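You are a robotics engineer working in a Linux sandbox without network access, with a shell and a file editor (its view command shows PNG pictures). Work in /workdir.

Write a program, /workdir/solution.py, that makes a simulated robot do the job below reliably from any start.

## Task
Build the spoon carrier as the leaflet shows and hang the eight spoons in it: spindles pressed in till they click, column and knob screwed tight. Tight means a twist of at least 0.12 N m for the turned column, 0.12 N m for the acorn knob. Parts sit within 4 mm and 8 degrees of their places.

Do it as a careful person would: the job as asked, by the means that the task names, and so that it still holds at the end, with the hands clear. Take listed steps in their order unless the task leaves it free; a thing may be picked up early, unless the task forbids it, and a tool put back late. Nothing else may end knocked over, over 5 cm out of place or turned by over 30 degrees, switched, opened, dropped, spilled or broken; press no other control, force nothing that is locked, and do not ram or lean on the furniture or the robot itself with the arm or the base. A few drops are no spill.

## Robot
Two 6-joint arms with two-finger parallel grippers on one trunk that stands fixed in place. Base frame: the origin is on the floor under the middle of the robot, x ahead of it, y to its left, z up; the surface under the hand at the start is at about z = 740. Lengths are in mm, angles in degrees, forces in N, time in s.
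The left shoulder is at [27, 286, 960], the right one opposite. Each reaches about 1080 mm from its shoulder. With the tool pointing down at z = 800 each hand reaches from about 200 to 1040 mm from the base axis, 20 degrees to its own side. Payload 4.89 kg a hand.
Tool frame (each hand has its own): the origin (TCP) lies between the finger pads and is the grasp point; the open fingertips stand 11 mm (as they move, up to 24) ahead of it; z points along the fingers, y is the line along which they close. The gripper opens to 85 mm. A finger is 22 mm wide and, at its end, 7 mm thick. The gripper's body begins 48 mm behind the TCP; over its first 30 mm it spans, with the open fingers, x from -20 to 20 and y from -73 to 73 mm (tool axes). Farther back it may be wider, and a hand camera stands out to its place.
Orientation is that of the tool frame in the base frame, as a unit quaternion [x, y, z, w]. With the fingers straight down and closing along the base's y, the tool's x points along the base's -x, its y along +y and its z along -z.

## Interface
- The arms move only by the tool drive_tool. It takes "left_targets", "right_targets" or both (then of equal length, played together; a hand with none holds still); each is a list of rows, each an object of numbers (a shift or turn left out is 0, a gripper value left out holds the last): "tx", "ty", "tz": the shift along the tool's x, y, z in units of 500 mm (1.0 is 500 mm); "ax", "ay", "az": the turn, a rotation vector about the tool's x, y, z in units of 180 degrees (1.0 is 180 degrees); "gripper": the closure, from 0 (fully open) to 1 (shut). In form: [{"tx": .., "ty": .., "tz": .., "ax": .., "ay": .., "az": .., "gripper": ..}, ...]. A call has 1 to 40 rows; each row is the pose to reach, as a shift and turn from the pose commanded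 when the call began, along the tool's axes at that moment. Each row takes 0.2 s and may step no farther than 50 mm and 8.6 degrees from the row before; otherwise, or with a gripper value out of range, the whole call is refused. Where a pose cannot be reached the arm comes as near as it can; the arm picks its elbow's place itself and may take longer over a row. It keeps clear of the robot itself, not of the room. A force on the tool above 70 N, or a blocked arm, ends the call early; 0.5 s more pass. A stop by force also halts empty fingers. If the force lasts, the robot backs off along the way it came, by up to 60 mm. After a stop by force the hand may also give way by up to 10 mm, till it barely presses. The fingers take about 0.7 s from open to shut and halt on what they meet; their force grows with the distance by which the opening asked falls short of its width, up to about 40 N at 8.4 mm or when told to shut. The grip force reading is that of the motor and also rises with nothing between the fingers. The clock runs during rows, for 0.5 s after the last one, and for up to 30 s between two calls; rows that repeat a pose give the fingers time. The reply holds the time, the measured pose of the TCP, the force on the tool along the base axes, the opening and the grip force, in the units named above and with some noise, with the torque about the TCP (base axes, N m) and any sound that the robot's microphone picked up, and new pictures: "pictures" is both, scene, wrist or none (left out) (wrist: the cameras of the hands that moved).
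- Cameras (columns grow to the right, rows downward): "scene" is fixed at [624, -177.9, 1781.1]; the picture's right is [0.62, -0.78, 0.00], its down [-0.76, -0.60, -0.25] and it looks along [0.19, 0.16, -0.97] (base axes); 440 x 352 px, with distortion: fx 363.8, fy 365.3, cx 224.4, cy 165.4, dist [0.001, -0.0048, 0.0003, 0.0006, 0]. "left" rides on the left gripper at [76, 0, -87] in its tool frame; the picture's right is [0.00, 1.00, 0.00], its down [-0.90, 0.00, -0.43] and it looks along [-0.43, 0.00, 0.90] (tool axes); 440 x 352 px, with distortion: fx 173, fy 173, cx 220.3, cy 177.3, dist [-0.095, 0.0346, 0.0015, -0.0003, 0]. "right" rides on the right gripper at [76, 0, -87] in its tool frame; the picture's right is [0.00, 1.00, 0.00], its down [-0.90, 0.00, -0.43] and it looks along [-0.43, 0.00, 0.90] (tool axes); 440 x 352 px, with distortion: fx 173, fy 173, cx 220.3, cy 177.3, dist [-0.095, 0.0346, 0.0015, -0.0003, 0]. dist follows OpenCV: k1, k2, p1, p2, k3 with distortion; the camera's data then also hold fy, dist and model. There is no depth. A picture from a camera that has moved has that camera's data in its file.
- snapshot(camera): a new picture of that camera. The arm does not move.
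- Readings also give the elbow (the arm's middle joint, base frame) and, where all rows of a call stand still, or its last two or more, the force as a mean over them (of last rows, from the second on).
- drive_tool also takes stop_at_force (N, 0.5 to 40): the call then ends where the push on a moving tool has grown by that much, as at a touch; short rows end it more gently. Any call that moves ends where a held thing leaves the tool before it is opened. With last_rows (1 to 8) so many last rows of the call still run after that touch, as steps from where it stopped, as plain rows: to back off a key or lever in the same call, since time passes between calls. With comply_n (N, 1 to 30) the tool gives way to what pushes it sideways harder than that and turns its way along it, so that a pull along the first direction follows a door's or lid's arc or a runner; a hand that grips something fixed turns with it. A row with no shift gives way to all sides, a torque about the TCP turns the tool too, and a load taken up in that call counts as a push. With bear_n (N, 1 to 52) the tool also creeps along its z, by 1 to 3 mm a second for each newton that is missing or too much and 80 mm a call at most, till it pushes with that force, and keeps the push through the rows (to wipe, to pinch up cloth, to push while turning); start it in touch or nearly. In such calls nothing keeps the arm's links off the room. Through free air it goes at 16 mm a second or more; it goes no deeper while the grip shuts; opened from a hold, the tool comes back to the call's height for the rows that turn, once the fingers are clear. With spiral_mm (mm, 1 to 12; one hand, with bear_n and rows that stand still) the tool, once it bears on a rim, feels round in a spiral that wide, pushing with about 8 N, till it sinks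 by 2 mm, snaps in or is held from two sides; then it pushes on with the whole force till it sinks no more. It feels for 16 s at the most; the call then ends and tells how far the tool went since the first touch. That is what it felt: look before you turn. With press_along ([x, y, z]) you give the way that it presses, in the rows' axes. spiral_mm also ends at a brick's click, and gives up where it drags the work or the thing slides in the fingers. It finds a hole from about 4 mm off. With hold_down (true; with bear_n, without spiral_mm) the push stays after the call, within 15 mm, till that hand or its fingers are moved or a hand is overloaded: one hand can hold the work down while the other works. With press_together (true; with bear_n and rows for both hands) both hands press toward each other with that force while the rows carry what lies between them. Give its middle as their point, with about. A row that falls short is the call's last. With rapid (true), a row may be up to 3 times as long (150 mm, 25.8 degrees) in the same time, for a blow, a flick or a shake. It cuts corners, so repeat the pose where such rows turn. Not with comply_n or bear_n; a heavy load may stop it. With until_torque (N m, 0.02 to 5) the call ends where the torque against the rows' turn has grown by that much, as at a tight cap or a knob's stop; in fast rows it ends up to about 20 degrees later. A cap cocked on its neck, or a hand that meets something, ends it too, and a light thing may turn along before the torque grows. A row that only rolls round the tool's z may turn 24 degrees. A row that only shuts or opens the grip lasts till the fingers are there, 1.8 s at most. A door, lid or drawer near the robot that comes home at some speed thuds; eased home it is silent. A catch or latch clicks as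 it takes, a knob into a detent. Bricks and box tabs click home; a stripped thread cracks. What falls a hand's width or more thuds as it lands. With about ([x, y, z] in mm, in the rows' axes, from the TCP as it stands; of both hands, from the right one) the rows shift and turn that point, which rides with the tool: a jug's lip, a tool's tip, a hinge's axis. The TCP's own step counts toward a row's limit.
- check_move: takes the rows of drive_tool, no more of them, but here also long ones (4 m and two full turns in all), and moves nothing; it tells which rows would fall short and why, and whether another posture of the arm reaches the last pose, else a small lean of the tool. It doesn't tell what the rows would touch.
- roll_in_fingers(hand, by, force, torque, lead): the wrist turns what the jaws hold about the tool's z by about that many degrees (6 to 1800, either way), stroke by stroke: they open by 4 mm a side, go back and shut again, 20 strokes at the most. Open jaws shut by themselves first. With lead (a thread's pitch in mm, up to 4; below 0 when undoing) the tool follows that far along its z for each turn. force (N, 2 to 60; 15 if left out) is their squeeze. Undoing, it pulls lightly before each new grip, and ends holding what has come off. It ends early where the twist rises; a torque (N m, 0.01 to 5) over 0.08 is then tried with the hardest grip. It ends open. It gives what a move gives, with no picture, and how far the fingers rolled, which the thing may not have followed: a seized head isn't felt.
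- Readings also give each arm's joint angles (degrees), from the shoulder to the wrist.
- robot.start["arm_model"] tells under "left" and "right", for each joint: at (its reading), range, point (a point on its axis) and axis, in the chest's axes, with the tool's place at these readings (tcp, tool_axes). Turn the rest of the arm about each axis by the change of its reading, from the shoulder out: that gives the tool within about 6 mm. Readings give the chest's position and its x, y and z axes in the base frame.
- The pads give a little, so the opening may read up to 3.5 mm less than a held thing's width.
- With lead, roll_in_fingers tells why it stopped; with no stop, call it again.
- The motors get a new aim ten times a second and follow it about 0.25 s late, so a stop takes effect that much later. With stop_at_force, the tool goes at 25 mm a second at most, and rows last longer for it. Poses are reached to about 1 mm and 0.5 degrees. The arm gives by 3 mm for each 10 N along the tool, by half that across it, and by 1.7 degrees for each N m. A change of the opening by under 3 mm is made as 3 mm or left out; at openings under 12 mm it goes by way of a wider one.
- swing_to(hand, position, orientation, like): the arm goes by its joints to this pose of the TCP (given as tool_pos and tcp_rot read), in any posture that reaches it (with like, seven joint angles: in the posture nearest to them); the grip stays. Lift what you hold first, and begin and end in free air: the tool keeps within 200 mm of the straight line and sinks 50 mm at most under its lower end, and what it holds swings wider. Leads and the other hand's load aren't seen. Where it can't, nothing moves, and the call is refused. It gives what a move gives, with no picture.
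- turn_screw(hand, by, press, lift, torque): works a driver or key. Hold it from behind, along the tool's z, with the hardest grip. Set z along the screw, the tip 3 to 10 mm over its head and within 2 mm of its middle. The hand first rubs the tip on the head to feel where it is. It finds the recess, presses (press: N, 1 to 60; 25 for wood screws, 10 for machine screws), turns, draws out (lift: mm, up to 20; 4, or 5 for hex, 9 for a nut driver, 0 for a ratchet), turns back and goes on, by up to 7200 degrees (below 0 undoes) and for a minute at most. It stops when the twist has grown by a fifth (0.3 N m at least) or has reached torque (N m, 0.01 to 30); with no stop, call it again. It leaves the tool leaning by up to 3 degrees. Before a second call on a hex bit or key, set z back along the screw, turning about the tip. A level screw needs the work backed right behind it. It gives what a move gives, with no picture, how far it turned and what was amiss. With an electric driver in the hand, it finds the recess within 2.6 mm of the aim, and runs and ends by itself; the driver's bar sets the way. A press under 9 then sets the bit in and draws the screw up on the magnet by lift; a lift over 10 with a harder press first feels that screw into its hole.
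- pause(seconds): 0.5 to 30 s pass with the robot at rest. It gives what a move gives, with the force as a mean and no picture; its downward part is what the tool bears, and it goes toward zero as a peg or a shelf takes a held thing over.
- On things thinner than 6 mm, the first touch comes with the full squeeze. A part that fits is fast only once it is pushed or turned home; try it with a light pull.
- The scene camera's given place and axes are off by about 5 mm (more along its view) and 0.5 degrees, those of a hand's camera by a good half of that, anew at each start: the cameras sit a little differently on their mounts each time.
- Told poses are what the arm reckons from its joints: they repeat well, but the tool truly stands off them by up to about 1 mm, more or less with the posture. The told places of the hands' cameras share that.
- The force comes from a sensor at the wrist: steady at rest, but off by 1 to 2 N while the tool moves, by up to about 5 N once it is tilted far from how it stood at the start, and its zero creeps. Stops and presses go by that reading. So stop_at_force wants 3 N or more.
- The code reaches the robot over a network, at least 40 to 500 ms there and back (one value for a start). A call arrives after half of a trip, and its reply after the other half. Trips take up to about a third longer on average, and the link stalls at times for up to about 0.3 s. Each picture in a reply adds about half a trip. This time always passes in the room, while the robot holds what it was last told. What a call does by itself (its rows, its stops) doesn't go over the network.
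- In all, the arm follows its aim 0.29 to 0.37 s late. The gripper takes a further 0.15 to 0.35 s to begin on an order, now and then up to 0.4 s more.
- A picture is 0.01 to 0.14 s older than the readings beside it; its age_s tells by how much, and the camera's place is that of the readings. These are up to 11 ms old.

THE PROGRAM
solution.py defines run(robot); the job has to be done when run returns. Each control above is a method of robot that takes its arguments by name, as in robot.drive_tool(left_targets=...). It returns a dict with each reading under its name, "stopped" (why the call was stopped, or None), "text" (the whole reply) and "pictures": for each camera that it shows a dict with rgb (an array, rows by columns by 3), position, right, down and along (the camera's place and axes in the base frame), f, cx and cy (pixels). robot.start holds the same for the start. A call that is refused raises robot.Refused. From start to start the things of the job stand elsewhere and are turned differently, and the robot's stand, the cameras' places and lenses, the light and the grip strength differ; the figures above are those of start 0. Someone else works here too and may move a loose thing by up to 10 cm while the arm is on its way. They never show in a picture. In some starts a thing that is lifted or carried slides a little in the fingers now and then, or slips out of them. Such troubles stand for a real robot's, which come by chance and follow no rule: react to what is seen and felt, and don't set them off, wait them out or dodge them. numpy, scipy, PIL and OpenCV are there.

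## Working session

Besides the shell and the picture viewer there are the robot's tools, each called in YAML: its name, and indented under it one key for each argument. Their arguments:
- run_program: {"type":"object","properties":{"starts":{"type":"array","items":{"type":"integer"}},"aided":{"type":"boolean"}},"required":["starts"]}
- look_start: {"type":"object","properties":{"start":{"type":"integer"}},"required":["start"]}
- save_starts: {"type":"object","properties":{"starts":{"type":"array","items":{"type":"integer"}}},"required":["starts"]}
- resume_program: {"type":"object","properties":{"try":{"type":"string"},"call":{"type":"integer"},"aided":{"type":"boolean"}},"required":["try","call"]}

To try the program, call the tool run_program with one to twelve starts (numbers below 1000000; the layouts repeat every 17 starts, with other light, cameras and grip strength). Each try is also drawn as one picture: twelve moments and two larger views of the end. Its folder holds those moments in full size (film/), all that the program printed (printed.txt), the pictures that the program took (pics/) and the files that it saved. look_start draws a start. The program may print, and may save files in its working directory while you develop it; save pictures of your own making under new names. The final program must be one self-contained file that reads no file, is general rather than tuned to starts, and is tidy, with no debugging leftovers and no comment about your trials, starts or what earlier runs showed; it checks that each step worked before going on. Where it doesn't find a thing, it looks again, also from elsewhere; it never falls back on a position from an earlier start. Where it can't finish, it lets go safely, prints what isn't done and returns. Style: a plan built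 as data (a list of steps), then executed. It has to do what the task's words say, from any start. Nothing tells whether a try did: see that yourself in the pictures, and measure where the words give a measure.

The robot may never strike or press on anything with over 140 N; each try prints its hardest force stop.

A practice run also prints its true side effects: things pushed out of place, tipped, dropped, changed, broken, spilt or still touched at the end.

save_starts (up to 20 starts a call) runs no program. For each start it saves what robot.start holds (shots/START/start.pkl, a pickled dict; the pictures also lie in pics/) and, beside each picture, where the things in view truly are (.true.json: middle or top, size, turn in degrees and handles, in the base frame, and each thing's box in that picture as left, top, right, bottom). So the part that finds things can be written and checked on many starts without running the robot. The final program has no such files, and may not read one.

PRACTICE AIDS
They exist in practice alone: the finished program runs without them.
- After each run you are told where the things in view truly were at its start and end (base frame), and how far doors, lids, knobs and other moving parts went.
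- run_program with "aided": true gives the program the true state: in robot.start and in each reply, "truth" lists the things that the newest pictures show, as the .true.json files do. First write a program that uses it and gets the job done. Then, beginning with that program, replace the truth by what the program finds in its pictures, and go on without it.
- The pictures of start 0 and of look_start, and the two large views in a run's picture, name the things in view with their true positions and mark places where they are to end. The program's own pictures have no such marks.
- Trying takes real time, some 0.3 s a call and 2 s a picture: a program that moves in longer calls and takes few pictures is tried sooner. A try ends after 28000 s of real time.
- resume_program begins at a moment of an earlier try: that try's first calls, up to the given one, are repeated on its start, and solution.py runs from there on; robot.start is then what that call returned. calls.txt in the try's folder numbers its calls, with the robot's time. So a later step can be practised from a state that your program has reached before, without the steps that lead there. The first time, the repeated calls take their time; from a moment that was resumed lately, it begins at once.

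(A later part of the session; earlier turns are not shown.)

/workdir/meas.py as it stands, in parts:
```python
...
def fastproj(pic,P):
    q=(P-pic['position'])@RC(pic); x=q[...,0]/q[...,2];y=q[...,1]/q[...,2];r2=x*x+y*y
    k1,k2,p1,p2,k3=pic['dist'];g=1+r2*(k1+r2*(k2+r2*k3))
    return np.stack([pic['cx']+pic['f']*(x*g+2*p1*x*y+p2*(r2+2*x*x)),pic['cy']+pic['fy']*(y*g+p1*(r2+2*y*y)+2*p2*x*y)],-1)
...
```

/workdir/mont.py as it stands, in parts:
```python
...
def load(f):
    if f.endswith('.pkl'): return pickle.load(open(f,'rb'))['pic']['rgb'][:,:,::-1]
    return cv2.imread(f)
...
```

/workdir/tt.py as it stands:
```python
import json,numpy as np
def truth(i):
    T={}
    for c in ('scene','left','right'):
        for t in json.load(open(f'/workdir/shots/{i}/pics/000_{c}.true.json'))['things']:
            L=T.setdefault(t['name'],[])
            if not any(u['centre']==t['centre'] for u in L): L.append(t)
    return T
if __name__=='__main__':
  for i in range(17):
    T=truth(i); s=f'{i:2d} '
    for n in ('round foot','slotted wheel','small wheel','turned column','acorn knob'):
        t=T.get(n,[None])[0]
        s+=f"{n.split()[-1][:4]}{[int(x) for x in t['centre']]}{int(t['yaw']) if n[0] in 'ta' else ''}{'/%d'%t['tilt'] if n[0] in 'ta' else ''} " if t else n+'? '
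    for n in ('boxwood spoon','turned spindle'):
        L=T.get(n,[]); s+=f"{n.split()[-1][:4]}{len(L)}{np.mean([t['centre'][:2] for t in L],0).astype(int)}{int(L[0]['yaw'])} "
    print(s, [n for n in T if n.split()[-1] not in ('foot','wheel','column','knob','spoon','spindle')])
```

View /workdir/tmp/m.png

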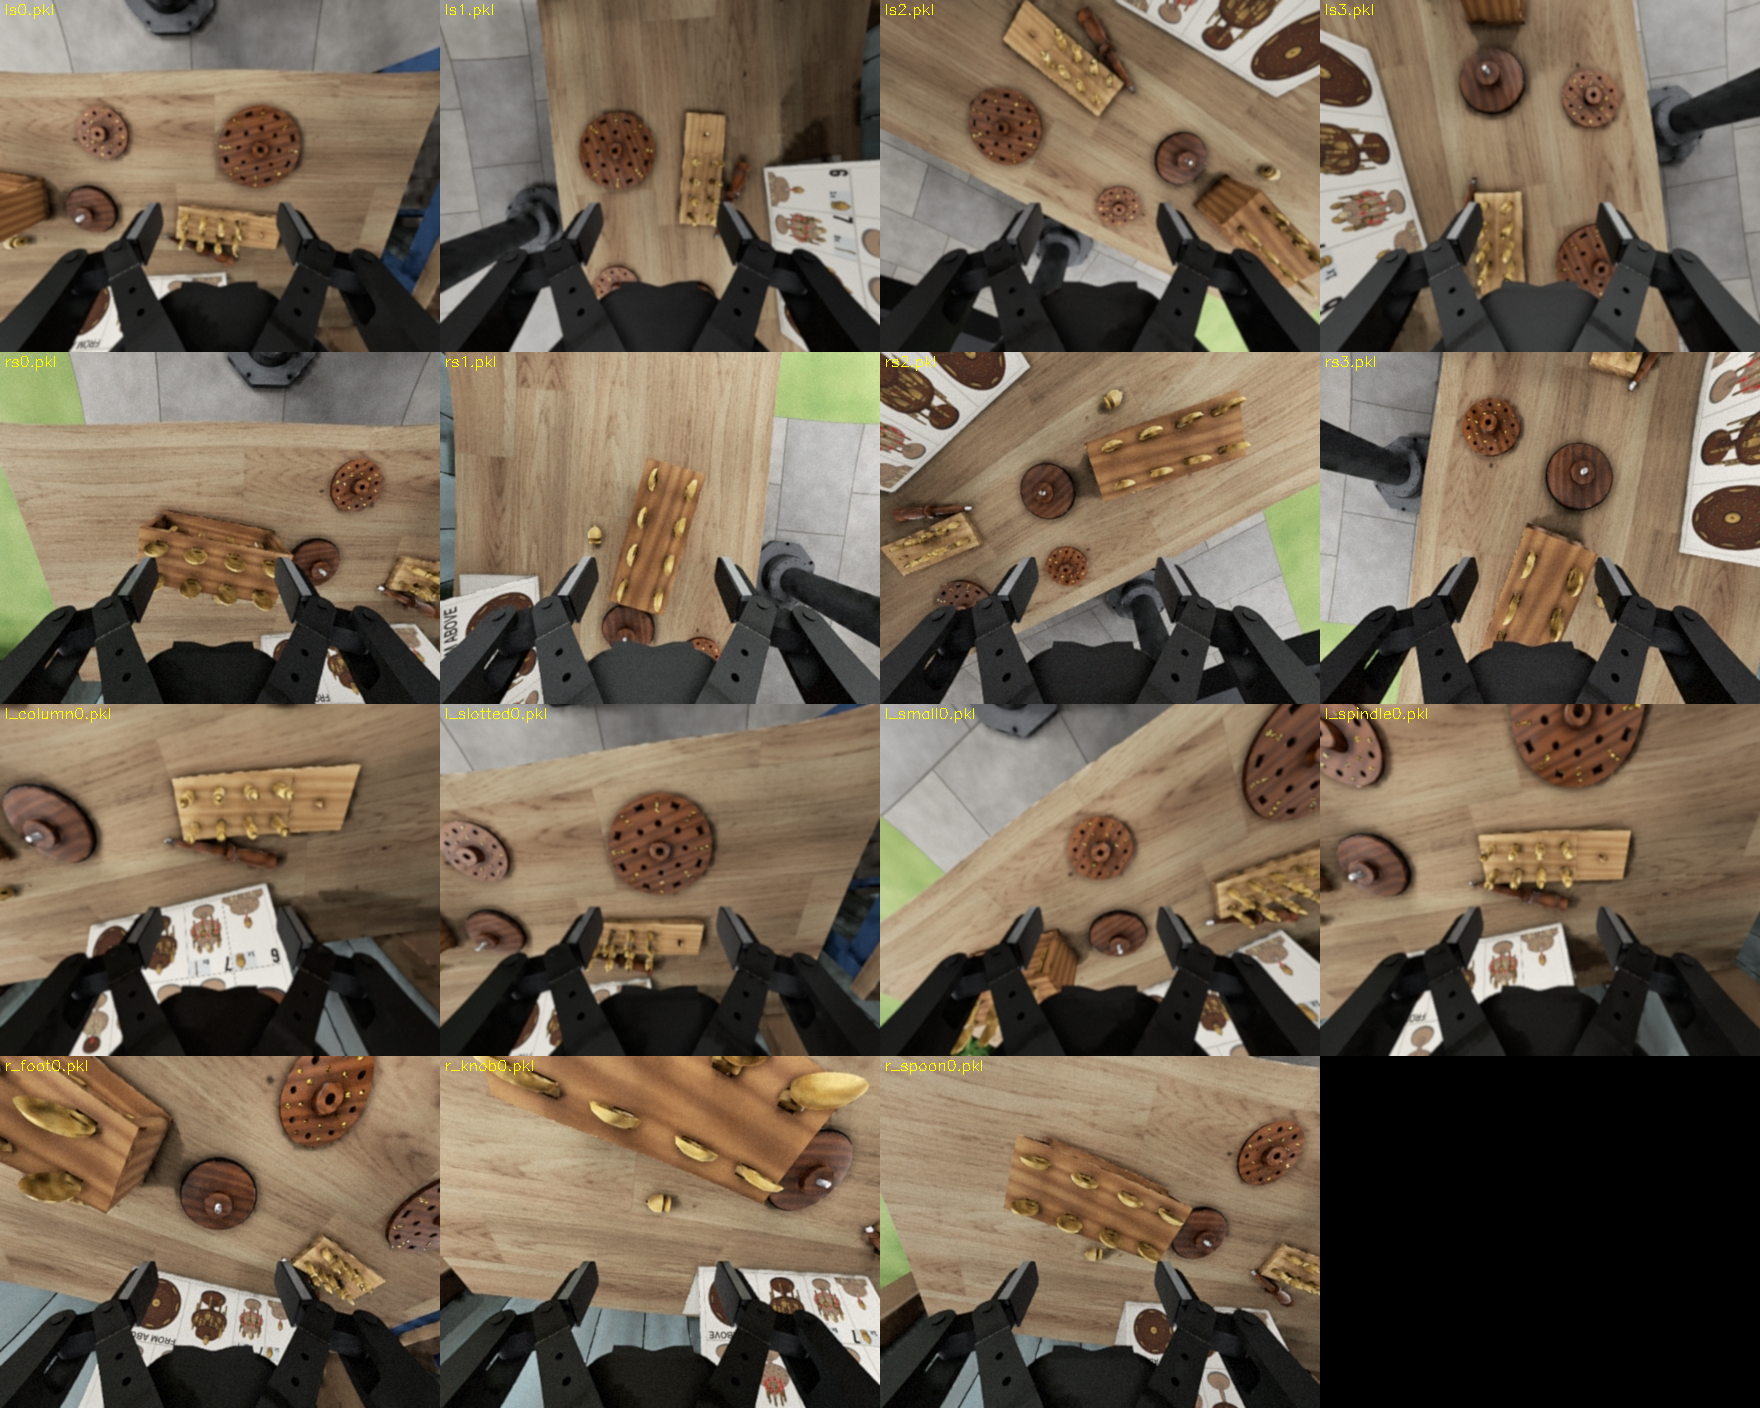

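run_program:
  starts: [20,21,22,23,24,25,26,27,28,29,30,31]
  aided: true

```text
start 20: the program ran to its end; ended at 78 s after 49 calls; force stops 0; side effects: none; picture: runs/023_start20/film.png
truly, at the start (base frame, mm): round foot middle [899.0, -79.0, 766.0], turned -172.0 degrees; slotted wheel middle [720.0, 287.0, 751.0], turned 171.0 degrees; small wheel middle [704.0, 13.0, 751.0], turned -11.0 degrees; boxwood spoon middle [907.0, -222.0, 829.0], turned -101.0 degrees; boxwood spoon middle [896.0, -277.0, 829.0], turned -101.0 degrees; boxwood spoon middle [885.0, -332.0, 829.0], turned -101.0 degrees; boxwood spoon middle [874.0, -387.0, 829.0], turned -101.0 degrees; boxwood spoon middle [962.0, -233.0, 829.0], turned -101.0 degrees; boxwood spoon middle [951.0, -288.0, 829.0], turned -101.0 degrees; boxwood spoon middle [940.0, -343.0, 829.0], turned -101.0 degrees; boxwood spoon middle [928.0, -398.0, 829.0], turned -101.0 degrees; turned column middle [1019.0, 22.0, 755.0], turned -76.0 degrees; acorn knob middle [706.0, -172.0, 753.0], turned -148.0 degrees; turned spindle middle [859.0, 233.0, 781.0], turned -92.0 degrees; turned spindle middle [858.0, 195.0, 781.0], turned -92.0 degrees; turned spindle middle [856.0, 157.0, 781.0], turned -92.0 degrees
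truly, at the end (base frame, mm): round foot middle [899.0, -79.0, 766.0], turned -172.0 degrees; slotted wheel middle [720.0, 287.0, 751.0], turned 171.0 degrees; small wheel middle [704.0, 13.0, 751.0], turned -11.0 degrees; boxwood spoon middle [907.0, -222.0, 829.0], turned -101.0 degrees; boxwood spoon middle [896.0, -277.0, 829.0], turned -101.0 degrees; boxwood spoon middle [885.0, -332.0, 829.0], turned -101.0 degrees; boxwood spoon middle [874.0, -387.0, 829.0], turned -101.0 degrees; boxwood spoon middle [962.0, -233.0, 829.0], turned -101.0 degrees; boxwood spoon middle [951.0, -288.0, 829.0], turned -101.0 degrees; boxwood spoon middle [940.0, -343.0, 829.0], turned -101.0 degrees; boxwood spoon middle [928.0, -398.0, 829.0], turned -101.0 degrees; turned column middle [1019.0, 22.0, 755.0], turned -76.0 degrees; acorn knob middle [706.0, -172.0, 753.0], turned -148.0 degrees; turned spindle middle [859.0, 233.0, 781.0], turned -92.0 degrees; turned spindle middle [858.0, 195.0, 781.0], turned -92.0 degrees; turned spindle middle [856.0, 157.0, 781.0], turned -92.0 degrees
78.2 76.93715333938599 1798464511.1536798

start 21: the program ran to its end; ended at 86 s after 49 calls; force stops 0; side effects: none; picture: runs/023_start21/film.png
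truly, at the start (base frame, mm): round foot middle [697.0, -8.0, 766.0], turned -163.0 degrees; slotted wheel middle [724.0, 386.0, 751.0], turned -108.0 degrees; small wheel middle [674.0, 215.0, 751.0], turned -1.0 degrees; boxwood spoon middle [881.0, 4.0, 829.0], turned -102.0 degrees; boxwood spoon middle [869.0, -51.0, 829.0], turned -102.0 degrees; boxwood spoon middle [857.0, -106.0, 829.0], turned -102.0 degrees; boxwood spoon middle [845.0, -160.0, 829.0], turned -102.0 degrees; boxwood spoon middle [936.0, -8.0, 829.0], turned -102.0 degrees; boxwood spoon middle [924.0, -63.0, 829.0], turned -102.0 degrees; boxwood spoon middle [912.0, -118.0, 829.0], turned -102.0 degrees; boxwood spoon middle [899.0, -172.0, 829.0], turned -102.0 degrees; turned column middle [775.0, 176.0, 755.0], turned 37.0 degrees; acorn knob middle [748.0, -257.0, 753.0], turned 16.0 degrees; turned spindle middle [919.0, 351.0, 781.0], turned -97.0 degrees; turned spindle middle [914.0, 313.0, 781.0], turned -97.0 degrees; turned spindle middle [909.0, 276.0, 781.0], turned -97.0 degrees
truly, at the end (base frame, mm): round foot middle [697.0, -8.0, 766.0], turned -163.0 degrees; slotted wheel middle [724.0, 386.0, 751.0], turned -108.0 degrees; small wheel middle [674.0, 215.0, 751.0], turned -1.0 degrees; boxwood spoon middle [881.0, 4.0, 829.0], turned -102.0 degrees; boxwood spoon middle [869.0, -51.0, 829.0], turned -102.0 degrees; boxwood spoon middle [857.0, -106.0, 829.0], turned -102.0 degrees; boxwood spoon middle [845.0, -160.0, 829.0], turned -102.0 degrees; boxwood spoon middle [936.0, -8.0, 829.0], turned -102.0 degrees; boxwood spoon middle [924.0, -63.0, 829.0], turned -102.0 degrees; boxwood spoon middle [912.0, -118.0, 829.0], turned -102.0 degrees; boxwood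 spoon middle [899.0, -172.0, 829.0], turned -102.0 degrees; turned column middle [775.0, 176.0, 755.0], turned 37.0 degrees; acorn knob middle [748.0, -257.0, 753.0], turned 16.0 degrees; turned spindle middle [919.0, 351.0, 781.0], turned -97.0 degrees; turned spindle middle [914.0, 313.0, 781.0], turned -97.0 degrees; turned spindle middle [909.0, 276.0, 781.0], turned -97.0 degrees
86.2 76.2394015789032 1798464557.1375873

start 22: the program ran to its end; ended at 92 s after 49 calls; force stops 0; side effects: none; picture: runs/023_start22/film.png
truly, at the start (base frame, mm): round foot middle [927.0, -17.0, 766.0], turned -26.0 degrees; slotted wheel middle [745.0, 382.0, 751.0], turned -99.0 degrees; small wheel middle [763.0, 3.0, 751.0], turned -169.0 degrees; boxwood spoon middle [742.0, -187.0, 829.0], turned -63.0 degrees; boxwood spoon middle [767.0, -237.0, 829.0], turned -63.0 degrees; boxwood spoon middle [792.0, -287.0, 829.0], turned -63.0 degrees; boxwood spoon middle [817.0, -337.0, 829.0], turned -63.0 degrees; boxwood spoon middle [792.0, -162.0, 829.0], turned -63.0 degrees; boxwood spoon middle [817.0, -212.0, 829.0], turned -63.0 degrees; boxwood spoon middle [842.0, -262.0, 829.0], turned -63.0 degrees; boxwood spoon middle [867.0, -312.0, 829.0], turned -63.0 degrees; turned column middle [912.0, 408.0, 755.0], turned 81.0 degrees; acorn knob middle [724.0, 228.0, 753.0], turned 84.0 degrees; turned spindle middle [873.0, 275.0, 781.0], turned -99.0 degrees; turned spindle middle [867.0, 238.0, 781.0], turned -99.0 degrees; turned spindle middle [861.0, 200.0, 781.0], turned -99.0 degrees
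truly, at the end (base frame, mm): round foot middle [927.0, -17.0, 766.0], turned -26.0 degrees; slotted wheel middle [745.0, 382.0, 751.0], turned -99.0 degrees; small wheel middle [763.0, 3.0, 751.0], turned -169.0 degrees; boxwood spoon middle [742.0, -187.0, 829.0], turned -63.0 degrees; boxwood spoon middle [767.0, -237.0, 829.0], turned -63.0 degrees; boxwood spoon middle [792.0, -287.0, 829.0], turned -63.0 degrees; boxwood spoon middle [817.0, -337.0, 829.0], turned -63.0 degrees; boxwood spoon middle [792.0, -162.0, 829.0], turned -63.0 degrees; boxwood spoon middle [817.0, -212.0, 829.0], turned -63.0 degrees; boxwood spoon middle [842.0, -262.0, 829.0], turned -63.0 degrees; boxwood spoon middle [867.0, -312.0, 829.0], turned -63.0 degrees; turned column middle [912.0, 408.0, 755.0], turned 81.0 degrees; acorn knob middle [724.0, 228.0, 753.0], turned 84.0 degrees; turned spindle middle [873.0, 275.0, 781.0], turned -99.0 degrees; turned spindle middle [867.0, 238.0, 781.0], turned -99.0 degrees; turned spindle middle [861.0, 200.0, 781.0], turned -99.0 degrees
92.3 79.45090746879578 1798464559.86469

start 23: the program ran to its end; ended at 82 s after 49 calls; force stops 0; side effects: none; picture: runs/023_start23/film.png
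truly, at the start (base frame, mm): round foot middle [910.0, -124.0, 766.0], turned 107.0 degrees; slotted wheel middle [734.0, 329.0, 751.0], turned 16.0 degrees; small wheel middle [734.0, -14.0, 751.0], turned -142.0 degrees; boxwood spoon middle [895.0, -269.0, 829.0], turned -104.0 degrees; boxwood spoon middle [882.0, -323.0, 829.0], turned -104.0 degrees; boxwood spoon middle [869.0, -378.0, 829.0], turned -104.0 degrees; boxwood spoon middle [856.0, -432.0, 829.0], turned -104.0 degrees; boxwood spoon middle [950.0, -282.0, 829.0], turned -104.0 degrees; boxwood spoon middle [936.0, -336.0, 829.0], turned -104.0 degrees; boxwood spoon middle [923.0, -391.0, 829.0], turned -104.0 degrees; boxwood spoon middle [910.0, -445.0, 829.0], turned -104.0 degrees; turned column middle [1006.0, 6.0, 755.0], turned 50.0 degrees; acorn knob middle [678.0, -404.0, 753.0], turned 133.0 degrees; turned spindle middle [877.0, 190.0, 781.0], turned -89.0 degrees; turned spindle middle [877.0, 152.0, 781.0], turned -89.0 degrees; turned spindle middle [878.0, 114.0, 781.0], turned -89.0 degrees
truly, at the end (base frame, mm): round foot middle [910.0, -124.0, 766.0], turned 107.0 degrees; slotted wheel middle [734.0, 329.0, 751.0], turned 16.0 degrees; small wheel middle [734.0, -14.0, 751.0], turned -142.0 degrees; boxwood spoon middle [895.0, -269.0, 829.0], turned -104.0 degrees; boxwood spoon middle [882.0, -323.0, 829.0], turned -104.0 degrees; boxwood spoon middle [869.0, -378.0, 829.0], turned -104.0 degrees; boxwood spoon middle [856.0, -432.0, 829.0], turned -104.0 degrees; boxwood spoon middle [950.0, -282.0, 829.0], turned -104.0 degrees; boxwood spoon middle [936.0, -336.0, 829.0], turned -104.0 degrees; boxwood spoon middle [923.0, -391.0, 829.0], turned -104.0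 degrees; boxwood spoon middle [910.0, -445.0, 829.0], turned -104.0 degrees; turned column middle [1006.0, 6.0, 755.0], turned 50.0 degrees; acorn knob middle [678.0, -404.0, 753.0], turned 133.0 degrees; turned spindle middle [877.0, 190.0, 781.0], turned -89.0 degrees; turned spindle middle [877.0, 152.0, 781.0], turned -89.0 degrees; turned spindle middle [878.0, 114.0, 781.0], turned -89.0 degrees
82.0 75.55248689651489 1798464535.6393812

start 24: the program ran to its end; ended at 83 s after 49 calls; force stops 0; side effects: none; picture: runs/023_start24/film.png
truly, at the start (base frame, mm): round foot middle [848.0, 12.0, 766.0], turned -79.0 degrees; slotted wheel middle [722.0, 309.0, 751.0], turned 178.0 degrees; small wheel middle [698.0, -31.0, 751.0], turned -89.0 degrees; boxwood spoon middle [777.0, -203.0, 829.0], turned -75.0 degrees; boxwood spoon middle [791.0, -258.0, 829.0], turned -75.0 degrees; boxwood spoon middle [806.0, -312.0, 829.0], turned -75.0 degrees; boxwood spoon middle [820.0, -366.0, 829.0], turned -75.0 degrees; boxwood spoon middle [831.0, -189.0, 829.0], turned -75.0 degrees; boxwood spoon middle [846.0, -243.0, 829.0], turned -75.0 degrees; boxwood spoon middle [860.0, -297.0, 829.0], turned -75.0 degrees; boxwood spoon middle [874.0, -352.0, 829.0], turned -75.0 degrees; turned column middle [756.0, 137.0, 755.0], turned -3.0 degrees; acorn knob middle [884.0, -95.0, 753.0], turned 161.0 degrees; turned spindle middle [907.0, 296.0, 781.0], turned -97.0 degrees; turned spindle middle [902.0, 259.0, 781.0], turned -97.0 degrees; turned spindle middle [897.0, 221.0, 781.0], turned -97.0 degrees
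truly, at the end (base frame, mm): round foot middle [848.0, 12.0, 766.0], turned -79.0 degrees; slotted wheel middle [722.0, 309.0, 751.0], turned 178.0 degrees; small wheel middle [698.0, -31.0, 751.0], turned -89.0 degrees; boxwood spoon middle [777.0, -203.0, 829.0], turned -75.0 degrees; boxwood spoon middle [791.0, -258.0, 829.0], turned -75.0 degrees; boxwood spoon middle [806.0, -312.0, 829.0], turned -75.0 degrees; boxwood spoon middle [820.0, -366.0, 829.0], turned -75.0 degrees; boxwood spoon middle [831.0, -189.0, 829.0], turned -75.0 degrees; boxwood spoon middle [846.0, -243.0, 829.0], turned -75.0 degrees; boxwood spoon middle [860.0, -297.0, 829.0], turned -75.0 degrees; boxwood spoon middle [874.0, -352.0, 829.0], turned -75.0 degrees; turned column middle [756.0, 137.0, 755.0], turned -3.0 degrees; acorn knob middle [884.0, -95.0, 753.0], turned 161.0 degrees; turned spindle middle [907.0, 296.0, 781.0], turned -97.0 degrees; turned spindle middle [902.0, 259.0, 781.0], turned -97.0 degrees; turned spindle middle [897.0, 221.0, 781.0], turned -97.0 degrees
82.8 79.13597893714905 1798464513.6009247

start 25: the program ran to its end; ended at 75 s after 49 calls; force stops 0; side effects: none; picture: runs/023_start25/film.png
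truly, at the start (base frame, mm): round foot middle [947.0, 19.0, 766.0], turned -78.0 degrees; slotted wheel middle [717.0, 314.0, 751.0], turned 153.0 degrees; small wheel middle [715.0, 41.0, 751.0], turned 37.0 degrees; boxwood spoon middle [776.0, -198.0, 829.0], turned -71.0 degrees; boxwood spoon middle [794.0, -251.0, 829.0], turned -71.0 degrees; boxwood spoon middle [812.0, -304.0, 829.0], turned -71.0 degrees; boxwood spoon middle [830.0, -357.0, 829.0], turned -71.0 degrees; boxwood spoon middle [829.0, -179.0, 829.0], turned -71.0 degrees; boxwood spoon middle [847.0, -232.0, 829.0], turned -71.0 degrees; boxwood spoon middle [865.0, -285.0, 829.0], turned -71.0 degrees; boxwood spoon middle [883.0, -338.0, 829.0], turned -71.0 degrees; turned column middle [1004.0, 239.0, 755.0], turned -24.0 degrees; acorn knob middle [737.0, -75.0, 753.0], turned -42.0 degrees; turned spindle middle [903.0, 264.0, 781.0], turned -94.0 degrees; turned spindle middle [901.0, 227.0, 781.0], turned -94.0 degrees; turned spindle middle [899.0, 189.0, 781.0], turned -94.0 degrees
truly, at the end (base frame, mm): round foot middle [947.0, 19.0, 766.0], turned -78.0 degrees; slotted wheel middle [717.0, 314.0, 751.0], turned 153.0 degrees; small wheel middle [715.0, 41.0, 751.0], turned 37.0 degrees; boxwood spoon middle [776.0, -198.0, 829.0], turned -71.0 degrees; boxwood spoon middle [794.0, -251.0, 829.0], turned -71.0 degrees; boxwood spoon middle [812.0, -304.0, 829.0], turned -71.0 degrees; boxwood spoon middle [830.0, -357.0, 829.0], turned -71.0 degrees; boxwood spoon middle [829.0, -179.0, 829.0], turned -71.0 degrees; boxwood spoon middle [847.0, -232.0, 829.0], turned -71.0 degrees; boxwood spoon middle [865.0, -285.0, 829.0], turned -71.0 degrees; boxwood spoon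 middle [883.0, -338.0, 829.0], turned -71.0 degrees; turned column middle [1004.0, 239.0, 755.0], turned -24.0 degrees; acorn knob middle [737.0, -75.0, 753.0], turned -42.0 degrees; turned spindle middle [903.0, 264.0, 781.0], turned -94.0 degrees; turned spindle middle [901.0, 227.0, 781.0], turned -94.0 degrees; turned spindle middle [899.0, 189.0, 781.0], turned -94.0 degrees
75.0 72.81050038337708 1798464532.0956352

start 26: the program ran to its end; ended at 82 s after 49 calls; force stops 0; side effects: none; picture: runs/023_start26/film.png
truly, at the start (base frame, mm): round foot middle [965.0, 71.0, 766.0], turned 75.0 degrees; slotted wheel middle [744.0, 456.0, 751.0], turned 20.0 degrees; small wheel middle [715.0, 216.0, 751.0], turned -52.0 degrees; boxwood spoon middle [777.0, -81.0, 829.0], turned -93.0 degrees; boxwood spoon middle [774.0, -137.0, 829.0], turned -93.0 degrees; boxwood spoon middle [771.0, -193.0, 829.0], turned -93.0 degrees; boxwood spoon middle [768.0, -248.0, 829.0], turned -93.0 degrees; boxwood spoon middle [833.0, -84.0, 829.0], turned -93.0 degrees; boxwood spoon middle [830.0, -140.0, 829.0], turned -93.0 degrees; boxwood spoon middle [827.0, -196.0, 829.0], turned -93.0 degrees; boxwood spoon middle [824.0, -252.0, 829.0], turned -93.0 degrees; turned column middle [769.0, 145.0, 755.0], turned 67.0 degrees; acorn knob middle [922.0, -169.0, 753.0], turned 87.0 degrees; turned spindle middle [898.0, 319.0, 781.0], turned -84.0 degrees; turned spindle middle [902.0, 281.0, 781.0], turned -84.0 degrees; turned spindle middle [906.0, 243.0, 781.0], turned -84.0 degrees
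truly, at the end (base frame, mm): round foot middle [965.0, 71.0, 766.0], turned 75.0 degrees; slotted wheel middle [744.0, 456.0, 751.0], turned 20.0 degrees; small wheel middle [715.0, 216.0, 751.0], turned -52.0 degrees; boxwood spoon middle [777.0, -81.0, 829.0], turned -93.0 degrees; boxwood spoon middle [774.0, -137.0, 829.0], turned -93.0 degrees; boxwood spoon middle [771.0, -193.0, 829.0], turned -93.0 degrees; boxwood spoon middle [768.0, -248.0, 829.0], turned -93.0 degrees; boxwood spoon middle [833.0, -84.0, 829.0], turned -93.0 degrees; boxwood spoon middle [830.0, -140.0, 829.0], turned -93.0 degrees; boxwood spoon middle [827.0, -196.0, 829.0], turned -93.0 degrees; boxwood spoon middle [824.0, -252.0, 829.0], turned -93.0 degrees; turned column middle [769.0, 145.0, 755.0], turned 67.0 degrees; acorn knob middle [922.0, -169.0, 753.0], turned 87.0 degrees; turned spindle middle [898.0, 319.0, 781.0], turned -84.0 degrees; turned spindle middle [902.0, 281.0, 781.0], turned -84.0 degrees; turned spindle middle [906.0, 243.0, 781.0], turned -84.0 degrees
82.0 80.91027402877808 1798464515.4574113

start 27: the program ran to its end; ended at 94 s after 49 calls; force stops 0; side effects: none; picture: runs/023_start27/film.png
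truly, at the start (base frame, mm): round foot middle [984.0, 77.0, 766.0], turned 92.0 degrees; slotted wheel middle [706.0, 317.0, 751.0], turned -34.0 degrees; small wheel middle [772.0, 79.0, 751.0], turned 94.0 degrees; boxwood spoon middle [860.0, -134.0, 829.0], turned -113.0 degrees; boxwood spoon middle [838.0, -186.0, 829.0], turned -113.0 degrees; boxwood spoon middle [816.0, -237.0, 829.0], turned -113.0 degrees; boxwood spoon middle [794.0, -289.0, 829.0], turned -113.0 degrees; boxwood spoon middle [912.0, -156.0, 829.0], turned -113.0 degrees; boxwood spoon middle [890.0, -208.0, 829.0], turned -113.0 degrees; boxwood spoon middle [868.0, -259.0, 829.0], turned -113.0 degrees; boxwood spoon middle [846.0, -311.0, 829.0], turned -113.0 degrees; turned column middle [1016.0, 288.0, 770.0], turned -70.0 degrees; acorn knob middle [709.0, -126.0, 753.0], turned -157.0 degrees; turned spindle middle [878.0, 334.0, 781.0], turned -91.0 degrees; turned spindle middle [878.0, 296.0, 781.0], turned -91.0 degrees; turned spindle middle [877.0, 258.0, 781.0], turned -91.0 degrees
truly, at the end (base frame, mm): round foot middle [984.0, 77.0, 766.0], turned 92.0 degrees; slotted wheel middle [706.0, 317.0, 751.0], turned -34.0 degrees; small wheel middle [772.0, 79.0, 751.0], turned 94.0 degrees; boxwood spoon middle [860.0, -134.0, 829.0], turned -113.0 degrees; boxwood spoon middle [838.0, -186.0, 829.0], turned -113.0 degrees; boxwood spoon middle [816.0, -237.0, 829.0], turned -113.0 degrees; boxwood spoon middle [794.0, -289.0, 829.0], turned -113.0 degrees; boxwood spoon middle [912.0, -156.0, 829.0], turned -113.0 degrees; boxwood spoon middle [890.0, -208.0, 829.0], turned -113.0 degrees; boxwood spoon middle [868.0, -259.0, 829.0], turned -113.0 degrees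; boxwood spoon middle [846.0, -311.0, 829.0], turned -113.0 degrees; turned column middle [1016.0, 288.0, 770.0], turned -70.0 degrees; acorn knob middle [709.0, -126.0, 753.0], turned -157.0 degrees; turned spindle middle [878.0, 334.0, 781.0], turned -91.0 degrees; turned spindle middle [878.0, 296.0, 781.0], turned -91.0 degrees; turned spindle middle [877.0, 258.0, 781.0], turned -91.0 degrees
94.0 84.05482196807861 1798464543.5125504

start 28: the program ran to its end; ended at 76 s after 49 calls; force stops 0; side effects: none; picture: runs/023_start28/film.png
truly, at the start (base frame, mm): round foot middle [687.0, -292.0, 766.0], turned 144.0 degrees; slotted wheel middle [729.0, 429.0, 751.0], turned -150.0 degrees; small wheel middle [722.0, 149.0, 751.0], turned 37.0 degrees; boxwood spoon middle [841.0, -193.0, 829.0], turned -82.0 degrees; boxwood spoon middle [848.0, -248.0, 829.0], turned -82.0 degrees; boxwood spoon middle [856.0, -304.0, 829.0], turned -82.0 degrees; boxwood spoon middle [864.0, -359.0, 829.0], turned -82.0 degrees; boxwood spoon middle [896.0, -185.0, 829.0], turned -82.0 degrees; boxwood spoon middle [904.0, -241.0, 829.0], turned -82.0 degrees; boxwood spoon middle [911.0, -296.0, 829.0], turned -82.0 degrees; boxwood spoon middle [919.0, -352.0, 829.0], turned -82.0 degrees; turned column middle [965.0, 50.0, 755.0], turned 30.0 degrees; acorn knob middle [829.0, -26.0, 753.0], turned -174.0 degrees; turned spindle middle [895.0, 276.0, 781.0], turned -98.0 degrees; turned spindle middle [890.0, 238.0, 781.0], turned -98.0 degrees; turned spindle middle [885.0, 200.0, 781.0], turned -98.0 degrees
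truly, at the end (base frame, mm): round foot middle [687.0, -292.0, 766.0], turned 144.0 degrees; slotted wheel middle [729.0, 429.0, 751.0], turned -150.0 degrees; small wheel middle [722.0, 149.0, 751.0], turned 37.0 degrees; boxwood spoon middle [841.0, -193.0, 829.0], turned -82.0 degrees; boxwood spoon middle [848.0, -248.0, 829.0], turned -82.0 degrees; boxwood spoon middle [856.0, -304.0, 829.0], turned -82.0 degrees; boxwood spoon middle [864.0, -359.0, 829.0], turned -82.0 degrees; boxwood spoon middle [896.0, -185.0, 829.0], turned -82.0 degrees; boxwood spoon middle [904.0, -241.0, 829.0], turned -82.0 degrees; boxwood spoon middle [911.0, -296.0, 829.0], turned -82.0 degrees; boxwood spoon middle [919.0, -352.0, 829.0], turned -82.0 degrees; turned column middle [965.0, 50.0, 755.0], turned 30.0 degrees; acorn knob middle [829.0, -26.0, 753.0], turned -174.0 degrees; turned spindle middle [895.0, 276.0, 781.0], turned -98.0 degrees; turned spindle middle [890.0, 238.0, 781.0], turned -98.0 degrees; turned spindle middle [885.0, 200.0, 781.0], turned -98.0 degrees
76.2 70.35368347167969 1798464551.6874628

start 29: the program ran to its end; ended at 97 s after 49 calls; force stops 0; side effects: none; picture: runs/023_start29/film.png
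truly, at the start (base frame, mm): round foot middle [886.0, 68.0, 766.0], turned -116.0 degrees; slotted wheel middle [701.0, 472.0, 751.0], turned 34.0 degrees; small wheel middle [697.0, 217.0, 751.0], turned 71.0 degrees; boxwood spoon middle [828.0, -126.0, 829.0], turned -107.0 degrees; boxwood spoon middle [812.0, -180.0, 829.0], turned -107.0 degrees; boxwood spoon middle [796.0, -233.0, 829.0], turned -107.0 degrees; boxwood spoon middle [780.0, -287.0, 829.0], turned -107.0 degrees; boxwood spoon middle [882.0, -142.0, 829.0], turned -107.0 degrees; boxwood spoon middle [865.0, -196.0, 829.0], turned -107.0 degrees; boxwood spoon middle [849.0, -249.0, 829.0], turned -107.0 degrees; boxwood spoon middle [833.0, -303.0, 829.0], turned -107.0 degrees; turned column middle [1059.0, 303.0, 755.0], turned 140.0 degrees; acorn knob middle [980.0, -101.0, 753.0], turned -42.0 degrees; turned spindle middle [884.0, 365.0, 781.0], turned -89.0 degrees; turned spindle middle [885.0, 327.0, 781.0], turned -89.0 degrees; turned spindle middle [885.0, 289.0, 781.0], turned -89.0 degrees
truly, at the end (base frame, mm): round foot middle [886.0, 68.0, 766.0], turned -116.0 degrees; slotted wheel middle [701.0, 472.0, 751.0], turned 34.0 degrees; small wheel middle [697.0, 217.0, 751.0], turned 71.0 degrees; boxwood spoon middle [828.0, -126.0, 829.0], turned -107.0 degrees; boxwood spoon middle [812.0, -180.0, 829.0], turned -107.0 degrees; boxwood spoon middle [796.0, -233.0, 829.0], turned -107.0 degrees; boxwood spoon middle [780.0, -287.0, 829.0], turned -107.0 degrees; boxwood spoon middle [882.0, -142.0, 829.0], turned -107.0 degrees; boxwood spoon middle [865.0, -196.0, 829.0], turned -107.0 degrees; boxwood spoon middle [849.0, -249.0, 829.0], turned -107.0 degrees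; boxwood spoon middle [833.0, -303.0, 829.0], turned -107.0 degrees; turned column middle [1059.0, 303.0, 755.0], turned 140.0 degrees; acorn knob middle [980.0, -101.0, 753.0], turned -42.0 degrees; turned spindle middle [884.0, 365.0, 781.0], turned -89.0 degrees; turned spindle middle [885.0, 327.0, 781.0], turned -89.0 degrees; turned spindle middle [885.0, 289.0, 781.0], turned -89.0 degrees
97.2 91.35084342956543 1798464525.9906948

start 30: the program ran to its end; ended at 84 s after 49 calls; force stops 0; side effects: none; picture: runs/023_start30/film.png
truly, at the start (base frame, mm): round foot middle [776.0, 86.0, 766.0], turned 96.0 degrees; slotted wheel middle [703.0, 564.0, 751.0], turned 155.0 degrees; small wheel middle [751.0, 260.0, 751.0], turned 154.0 degrees; boxwood spoon middle [800.0, -111.0, 829.0], turned -72.0 degrees; boxwood spoon middle [818.0, -164.0, 829.0], turned -72.0 degrees; boxwood spoon middle [835.0, -217.0, 829.0], turned -72.0 degrees; boxwood spoon middle [853.0, -271.0, 829.0], turned -72.0 degrees; boxwood spoon middle [853.0, -93.0, 829.0], turned -72.0 degrees; boxwood spoon middle [871.0, -147.0, 829.0], turned -72.0 degrees; boxwood spoon middle [888.0, -200.0, 829.0], turned -72.0 degrees; boxwood spoon middle [906.0, -253.0, 829.0], turned -72.0 degrees; turned column middle [909.0, 482.0, 761.0], turned 30.0 degrees; acorn knob middle [925.0, 23.0, 753.0], turned -54.0 degrees; turned spindle middle [884.0, 358.0, 781.0], turned -96.0 degrees; turned spindle middle [880.0, 320.0, 781.0], turned -96.0 degrees; turned spindle middle [876.0, 282.0, 781.0], turned -96.0 degrees
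truly, at the end (base frame, mm): round foot middle [776.0, 86.0, 766.0], turned 96.0 degrees; slotted wheel middle [703.0, 564.0, 751.0], turned 155.0 degrees; small wheel middle [751.0, 260.0, 751.0], turned 154.0 degrees; boxwood spoon middle [800.0, -111.0, 829.0], turned -72.0 degrees; boxwood spoon middle [818.0, -164.0, 829.0], turned -72.0 degrees; boxwood spoon middle [835.0, -217.0, 829.0], turned -72.0 degrees; boxwood spoon middle [853.0, -271.0, 829.0], turned -72.0 degrees; boxwood spoon middle [853.0, -93.0, 829.0], turned -72.0 degrees; boxwood spoon middle [871.0, -147.0, 829.0], turned -72.0 degrees; boxwood spoon middle [888.0, -200.0, 829.0], turned -72.0 degrees; boxwood spoon middle [906.0, -253.0, 829.0], turned -72.0 degrees; turned column middle [909.0, 482.0, 761.0], turned 30.0 degrees; acorn knob middle [925.0, 23.0, 753.0], turned -54.0 degrees; turned spindle middle [884.0, 358.0, 781.0], turned -96.0 degrees; turned spindle middle [880.0, 320.0, 781.0], turned -96.0 degrees; turned spindle middle [876.0, 282.0, 781.0], turned -96.0 degrees
83.6 78.32585787773132 1798464538.5188658

start 31: the program ran to its end; ended at 88 s after 49 calls; force stops 0; side effects: none; picture: runs/023_start31/film.png
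truly, at the start (base frame, mm): round foot middle [998.0, -7.0, 766.0], turned -94.0 degrees; slotted wheel middle [721.0, 444.0, 751.0], turned -132.0 degrees; small wheel middle [737.0, 215.0, 751.0], turned -1.0 degrees; boxwood spoon middle [687.0, -101.0, 829.0], turned -57.0 degrees; boxwood spoon middle [717.0, -149.0, 829.0], turned -57.0 degrees; boxwood spoon middle [747.0, -196.0, 829.0], turned -57.0 degrees; boxwood spoon middle [777.0, -243.0, 829.0], turned -57.0 degrees; boxwood spoon middle [734.0, -71.0, 829.0], turned -57.0 degrees; boxwood spoon middle [764.0, -118.0, 829.0], turned -57.0 degrees; boxwood spoon middle [794.0, -166.0, 829.0], turned -57.0 degrees; boxwood spoon middle [824.0, -213.0, 829.0], turned -57.0 degrees; turned column middle [859.0, 143.0, 755.0], turned -155.0 degrees; acorn knob middle [730.0, 101.0, 753.0], turned -153.0 degrees; turned spindle middle [879.0, 341.0, 781.0], turned -89.0 degrees; turned spindle middle [879.0, 303.0, 781.0], turned -89.0 degrees; turned spindle middle [880.0, 265.0, 781.0], turned -89.0 degrees
truly, at the end (base frame, mm): round foot middle [998.0, -7.0, 766.0], turned -94.0 degrees; slotted wheel middle [721.0, 444.0, 751.0], turned -132.0 degrees; small wheel middle [737.0, 215.0, 751.0], turned -1.0 degrees; boxwood spoon middle [687.0, -101.0, 829.0], turned -57.0 degrees; boxwood spoon middle [717.0, -149.0, 829.0], turned -57.0 degrees; boxwood spoon middle [747.0, -196.0, 829.0], turned -57.0 degrees; boxwood spoon middle [777.0, -243.0, 829.0], turned -57.0 degrees; boxwood spoon middle [734.0, -71.0, 829.0], turned -57.0 degrees; boxwood spoon middle [764.0, -118.0, 829.0], turned -57.0 degrees; boxwood spoon middle [794.0, -166.0, 829.0], turned -57.0 degrees; boxwood spoon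 middle [824.0, -213.0, 829.0], turned -57.0 degrees; turned column middle [859.0, 143.0, 755.0], turned -155.0 degrees; acorn knob middle [730.0, 101.0, 753.0], turned -153.0 degrees; turned spindle middle [879.0, 341.0, 781.0], turned -89.0 degrees; turned spindle middle [879.0, 303.0, 781.0], turned -89.0 degrees; turned spindle middle [880.0, 265.0, 781.0], turned -89.0 degrees
88.1 77.41790270805359 1798464557.8615675
```

run_program:
  starts: [32,33]
  aided: true

```text
start 32: the program ran to its end; ended at 94 s after 49 calls; force stops 0; side effects: none; picture: runs/024_start32/film.png
truly, at the start (base frame, mm): round foot middle [904.0, 106.0, 766.0], turned 3.0 degrees; slotted wheel middle [708.0, 500.0, 751.0], turned -173.0 degrees; small wheel middle [700.0, 116.0, 751.0], turned -159.0 degrees; boxwood spoon middle [880.0, -47.0, 829.0], turned -107.0 degrees; boxwood spoon middle [864.0, -101.0, 829.0], turned -107.0 degrees; boxwood spoon middle [848.0, -154.0, 829.0], turned -107.0 degrees; boxwood spoon middle [831.0, -208.0, 829.0], turned -107.0 degrees; boxwood spoon middle [934.0, -63.0, 829.0], turned -107.0 degrees; boxwood spoon middle [917.0, -117.0, 829.0], turned -107.0 degrees; boxwood spoon middle [901.0, -171.0, 829.0], turned -107.0 degrees; boxwood spoon middle [885.0, -224.0, 829.0], turned -107.0 degrees; turned column middle [706.0, 381.0, 756.0], turned -158.0 degrees; acorn knob middle [797.0, -336.0, 753.0], turned -58.0 degrees; turned spindle middle [868.0, 398.0, 781.0], turned -103.0 degrees; turned spindle middle [859.0, 361.0, 781.0], turned -103.0 degrees; turned spindle middle [851.0, 324.0, 781.0], turned -103.0 degrees
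truly, at the end (base frame, mm): round foot middle [904.0, 106.0, 766.0], turned 3.0 degrees; slotted wheel middle [708.0, 500.0, 751.0], turned -173.0 degrees; small wheel middle [700.0, 116.0, 751.0], turned -159.0 degrees; boxwood spoon middle [880.0, -47.0, 829.0], turned -107.0 degrees; boxwood spoon middle [864.0, -101.0, 829.0], turned -107.0 degrees; boxwood spoon middle [848.0, -154.0, 829.0], turned -107.0 degrees; boxwood spoon middle [831.0, -208.0, 829.0], turned -107.0 degrees; boxwood spoon middle [934.0, -63.0, 829.0], turned -107.0 degrees; boxwood spoon middle [917.0, -117.0, 829.0], turned -107.0 degrees; boxwood spoon middle [901.0, -171.0, 829.0], turned -107.0 degrees; boxwood spoon middle [885.0, -224.0, 829.0], turned -107.0 degrees; turned column middle [706.0, 381.0, 756.0], turned -158.0 degrees; acorn knob middle [797.0, -336.0, 753.0], turned -58.0 degrees; turned spindle middle [868.0, 398.0, 781.0], turned -103.0 degrees; turned spindle middle [859.0, 361.0, 781.0], turned -103.0 degrees; turned spindle middle [851.0, 324.0, 781.0], turned -103.0 degrees
94.2 74.78425359725952 1798464656.92855

start 33: the program ran to its end; ended at 82 s after 49 calls; force stops 0; side effects: none; picture: runs/024_start33/film.png
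truly, at the start (base frame, mm): round foot middle [715.0, -196.0, 766.0], turned -84.0 degrees; slotted wheel middle [706.0, 359.0, 751.0], turned -103.0 degrees; small wheel middle [680.0, 125.0, 751.0], turned 21.0 degrees; boxwood spoon middle [828.0, -233.0, 829.0], turned -90.0 degrees; boxwood spoon middle [828.0, -289.0, 829.0], turned -90.0 degrees; boxwood spoon middle [828.0, -345.0, 829.0], turned -90.0 degrees; boxwood spoon middle [828.0, -401.0, 829.0], turned -90.0 degrees; boxwood spoon middle [884.0, -233.0, 829.0], turned -90.0 degrees; boxwood spoon middle [884.0, -289.0, 829.0], turned -90.0 degrees; boxwood spoon middle [884.0, -345.0, 829.0], turned -90.0 degrees; boxwood spoon middle [884.0, -401.0, 829.0], turned -90.0 degrees; turned column middle [855.0, 353.0, 771.0], turned 129.0 degrees; acorn knob middle [871.0, -120.0, 753.0], turned -69.0 degrees; turned spindle middle [888.0, 301.0, 781.0], turned -81.0 degrees; turned spindle middle [894.0, 264.0, 781.0], turned -81.0 degrees; turned spindle middle [900.0, 226.0, 781.0], turned -81.0 degrees
truly, at the end (base frame, mm): round foot middle [715.0, -196.0, 766.0], turned -84.0 degrees; slotted wheel middle [706.0, 359.0, 751.0], turned -103.0 degrees; small wheel middle [680.0, 125.0, 751.0], turned 21.0 degrees; boxwood spoon middle [828.0, -233.0, 829.0], turned -90.0 degrees; boxwood spoon middle [828.0, -289.0, 829.0], turned -90.0 degrees; boxwood spoon middle [828.0, -345.0, 829.0], turned -90.0 degrees; boxwood spoon middle [828.0, -401.0, 829.0], turned -90.0 degrees; boxwood spoon middle [884.0, -233.0, 829.0], turned -90.0 degrees; boxwood spoon middle [884.0, -289.0, 829.0], turned -90.0 degrees; boxwood spoon middle [884.0, -345.0, 829.0], turned -90.0 degrees; boxwood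 spoon middle [884.0, -401.0, 829.0], turned -90.0 degrees; turned column middle [855.0, 353.0, 771.0], turned 129.0 degrees; acorn knob middle [871.0, -120.0, 753.0], turned -69.0 degrees; turned spindle middle [888.0, 301.0, 781.0], turned -81.0 degrees; turned spindle middle [894.0, 264.0, 781.0], turned -81.0 degrees; turned spindle middle [900.0, 226.0, 781.0], turned -81.0 degrees
81.8 68.38665199279785 1798464651.196593
```

```bash
cd /workdir; cat > data.py <<'E'
import glob,pickle,json,numpy as np
from tt import truth
def rdir(i): return glob.glob(f'/workdir/runs/02[234]_start{17+i}')[0]
def pics(i,pat='?s?'): return {f.split('/')[-1][:-4]:pickle.load(open(f,'rb')) for f in sorted(glob.glob(f'{rdir(i)}/{pat}.pkl'))}
def tru(i):
    T={k:v for k,v in truth(i).items()}
    return T
E
python3 - <<'E'
from meas import *
from data import *
rows=[]
st={}
for i in range(17):
    T=tru(i)
    for n,d in pics(i,'?s?').items():
        p=d['pic'];im=np.log(cv2.GaussianBlur(p['rgb'].astype(np.float32),(0,0),0.7)+4)
        f=np.dstack([im[...,0]-im[...,1],im[...,1]-im[...,2],im[...,1]])
        def samp(P):
            uv=fastproj(p,P);k=(uv[:,0]>5)&(uv[:,0]<435)&(uv[:,1]>5)&(uv[:,1]<195)&((P-p['position'])@p['along']>0.6*np.linalg.norm(P-p['position'],axis=1))
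            return f[uv[k,1].round().astype(int),uv[k,0].round().astype(int)]
        rng=np.random.default_rng(0)
        t=samp(np.c_[rng.uniform(640,1050,2000),rng.uniform(-600,650,2000),np.full(2000,740.)]);t0=np.median(t,0)
        st.setdefault('T0',[]).append(t0)
        a=rng.uniform(0,6.3,200);ring=lambda c,r,z:np.c_[c[0]+r*np.cos(a),c[1]+r*np.sin(a),0*a+z]
        c=lambda n,k=0:np.array(T[n][k]['centre'])
        u=Rz(T['turned spindle'][0]['yaw'])[:,0];sp=np.mean([t['centre'] for t in T['boxwood spoon']],0);ur=Rz(T['boxwood spoon'][0]['yaw'])[:,0]
        S={'table':t,'foot':samp(ring(c('round foot'),42,760)),'slot':samp(ring(c('slotted wheel'),54,750)),'small':samp(ring(c('small wheel'),34,750)),'knob':samp(ring(c('acorn knob'),4,753)),'col':samp(ring(c('turned column'),4,c('turned column')[2])),
         'pine':samp(ring(c('turned spindle',1)-120*u+20*np.cross(Z,u),20,755)),'rack':samp(sp*[1,1,0]+848*Z+np.linspace(-100,100,50)[:,None]*ur),'spoon':samp(np.array([t['centre'] for t in T['boxwood spoon']])+45*Z),'spin':samp(np.array([t['centre'] for t in T['turned spindle']])+18*Z)}
        for k,v in S.items():
            if len(v)>2: st.setdefault(k,[]).append(np.median(v,0)-t0)
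        if n=='ls1' and i<8 or n=='rs2' and i<8:
            g=f-t0;rows.append(np.clip(np.dstack([0*g[...,0]+70+g[...,2]*0,70+g[...,1]*350,70+g[...,0]*450]),0,255).astype(np.uint8)[:260])
for k,v in st.items(): print(k,len(v),np.percentile(v,[3,25,50,75,97],axis=0).T.round(2).tolist())
cv2.imwrite('tmp/m.png',np.vstack([np.hstack(rows[i:i+4]) for i in range(0,16,4)]))
E
```

```text
T0 136 [[0.11, 0.14, 0.17, 0.21, 0.25], [0.15, 0.2, 0.22, 0.25, 0.31], [4.63, 4.78, 4.87, 4.99, 5.15]]
table 136 [[0.0, 0.0, 0.0, 0.0, 0.0], [0.0, 0.0, 0.0, 0.0, 0.0], [0.0, 0.0, 0.0, 0.0, 0.0]]
slot 51 [[0.16, 0.21, 0.24, 0.26, 0.27], [-0.01, 0.04, 0.09, 0.12, 0.14], [-0.55, -0.48, -0.44, -0.41, -0.26]]
small 77 [[0.13, 0.18, 0.24, 0.27, 0.33], [-0.04, 0.02, 0.1, 0.15, 0.24], [-0.69, -0.59, -0.48, -0.28, -0.14]]
pine 35 [[-0.02, -0.01, 0.01, 0.03, 0.1], [0.08, 0.09, 0.1, 0.11, 0.13], [-0.15, 0.22, 0.28, 0.37, 0.41]]
foot 73 [[0.1, 0.18, 0.22, 0.25, 0.28], [-0.07, -0.02, 0.02, 0.05, 0.1], [-0.79, -0.67, -0.59, -0.47, -0.12]]
knob 66 [[-0.07, -0.04, -0.02, 0.01, 0.05], [0.11, 0.19, 0.23, 0.29, 0.35], [-0.03, 0.14, 0.24, 0.32, 0.46]]
col 54 [[0.16, 0.21, 0.24, 0.29, 0.42], [-0.04, 0.02, 0.06, 0.13, 0.4], [-1.1, -0.88, -0.77, -0.68, -0.47]]
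spin 24 [[-0.07, -0.04, -0.02, -0.0, 0.05], [0.1, 0.19, 0.2, 0.25, 0.34], [-0.02, 0.16, 0.25, 0.33, 0.47]]
rack 52 [[0.14, 0.17, 0.18, 0.19, 0.22], [0.14, 0.15, 0.17, 0.18, 0.2], [-0.46, -0.34, -0.27, -0.2, -0.12]]
spoon 39 [[-0.05, 0.02, 0.06, 0.09, 0.13], [0.2, 0.29, 0.34, 0.38, 0.48], [-0.45, -0.2, -0.03, 0.08, 0.4]]
```

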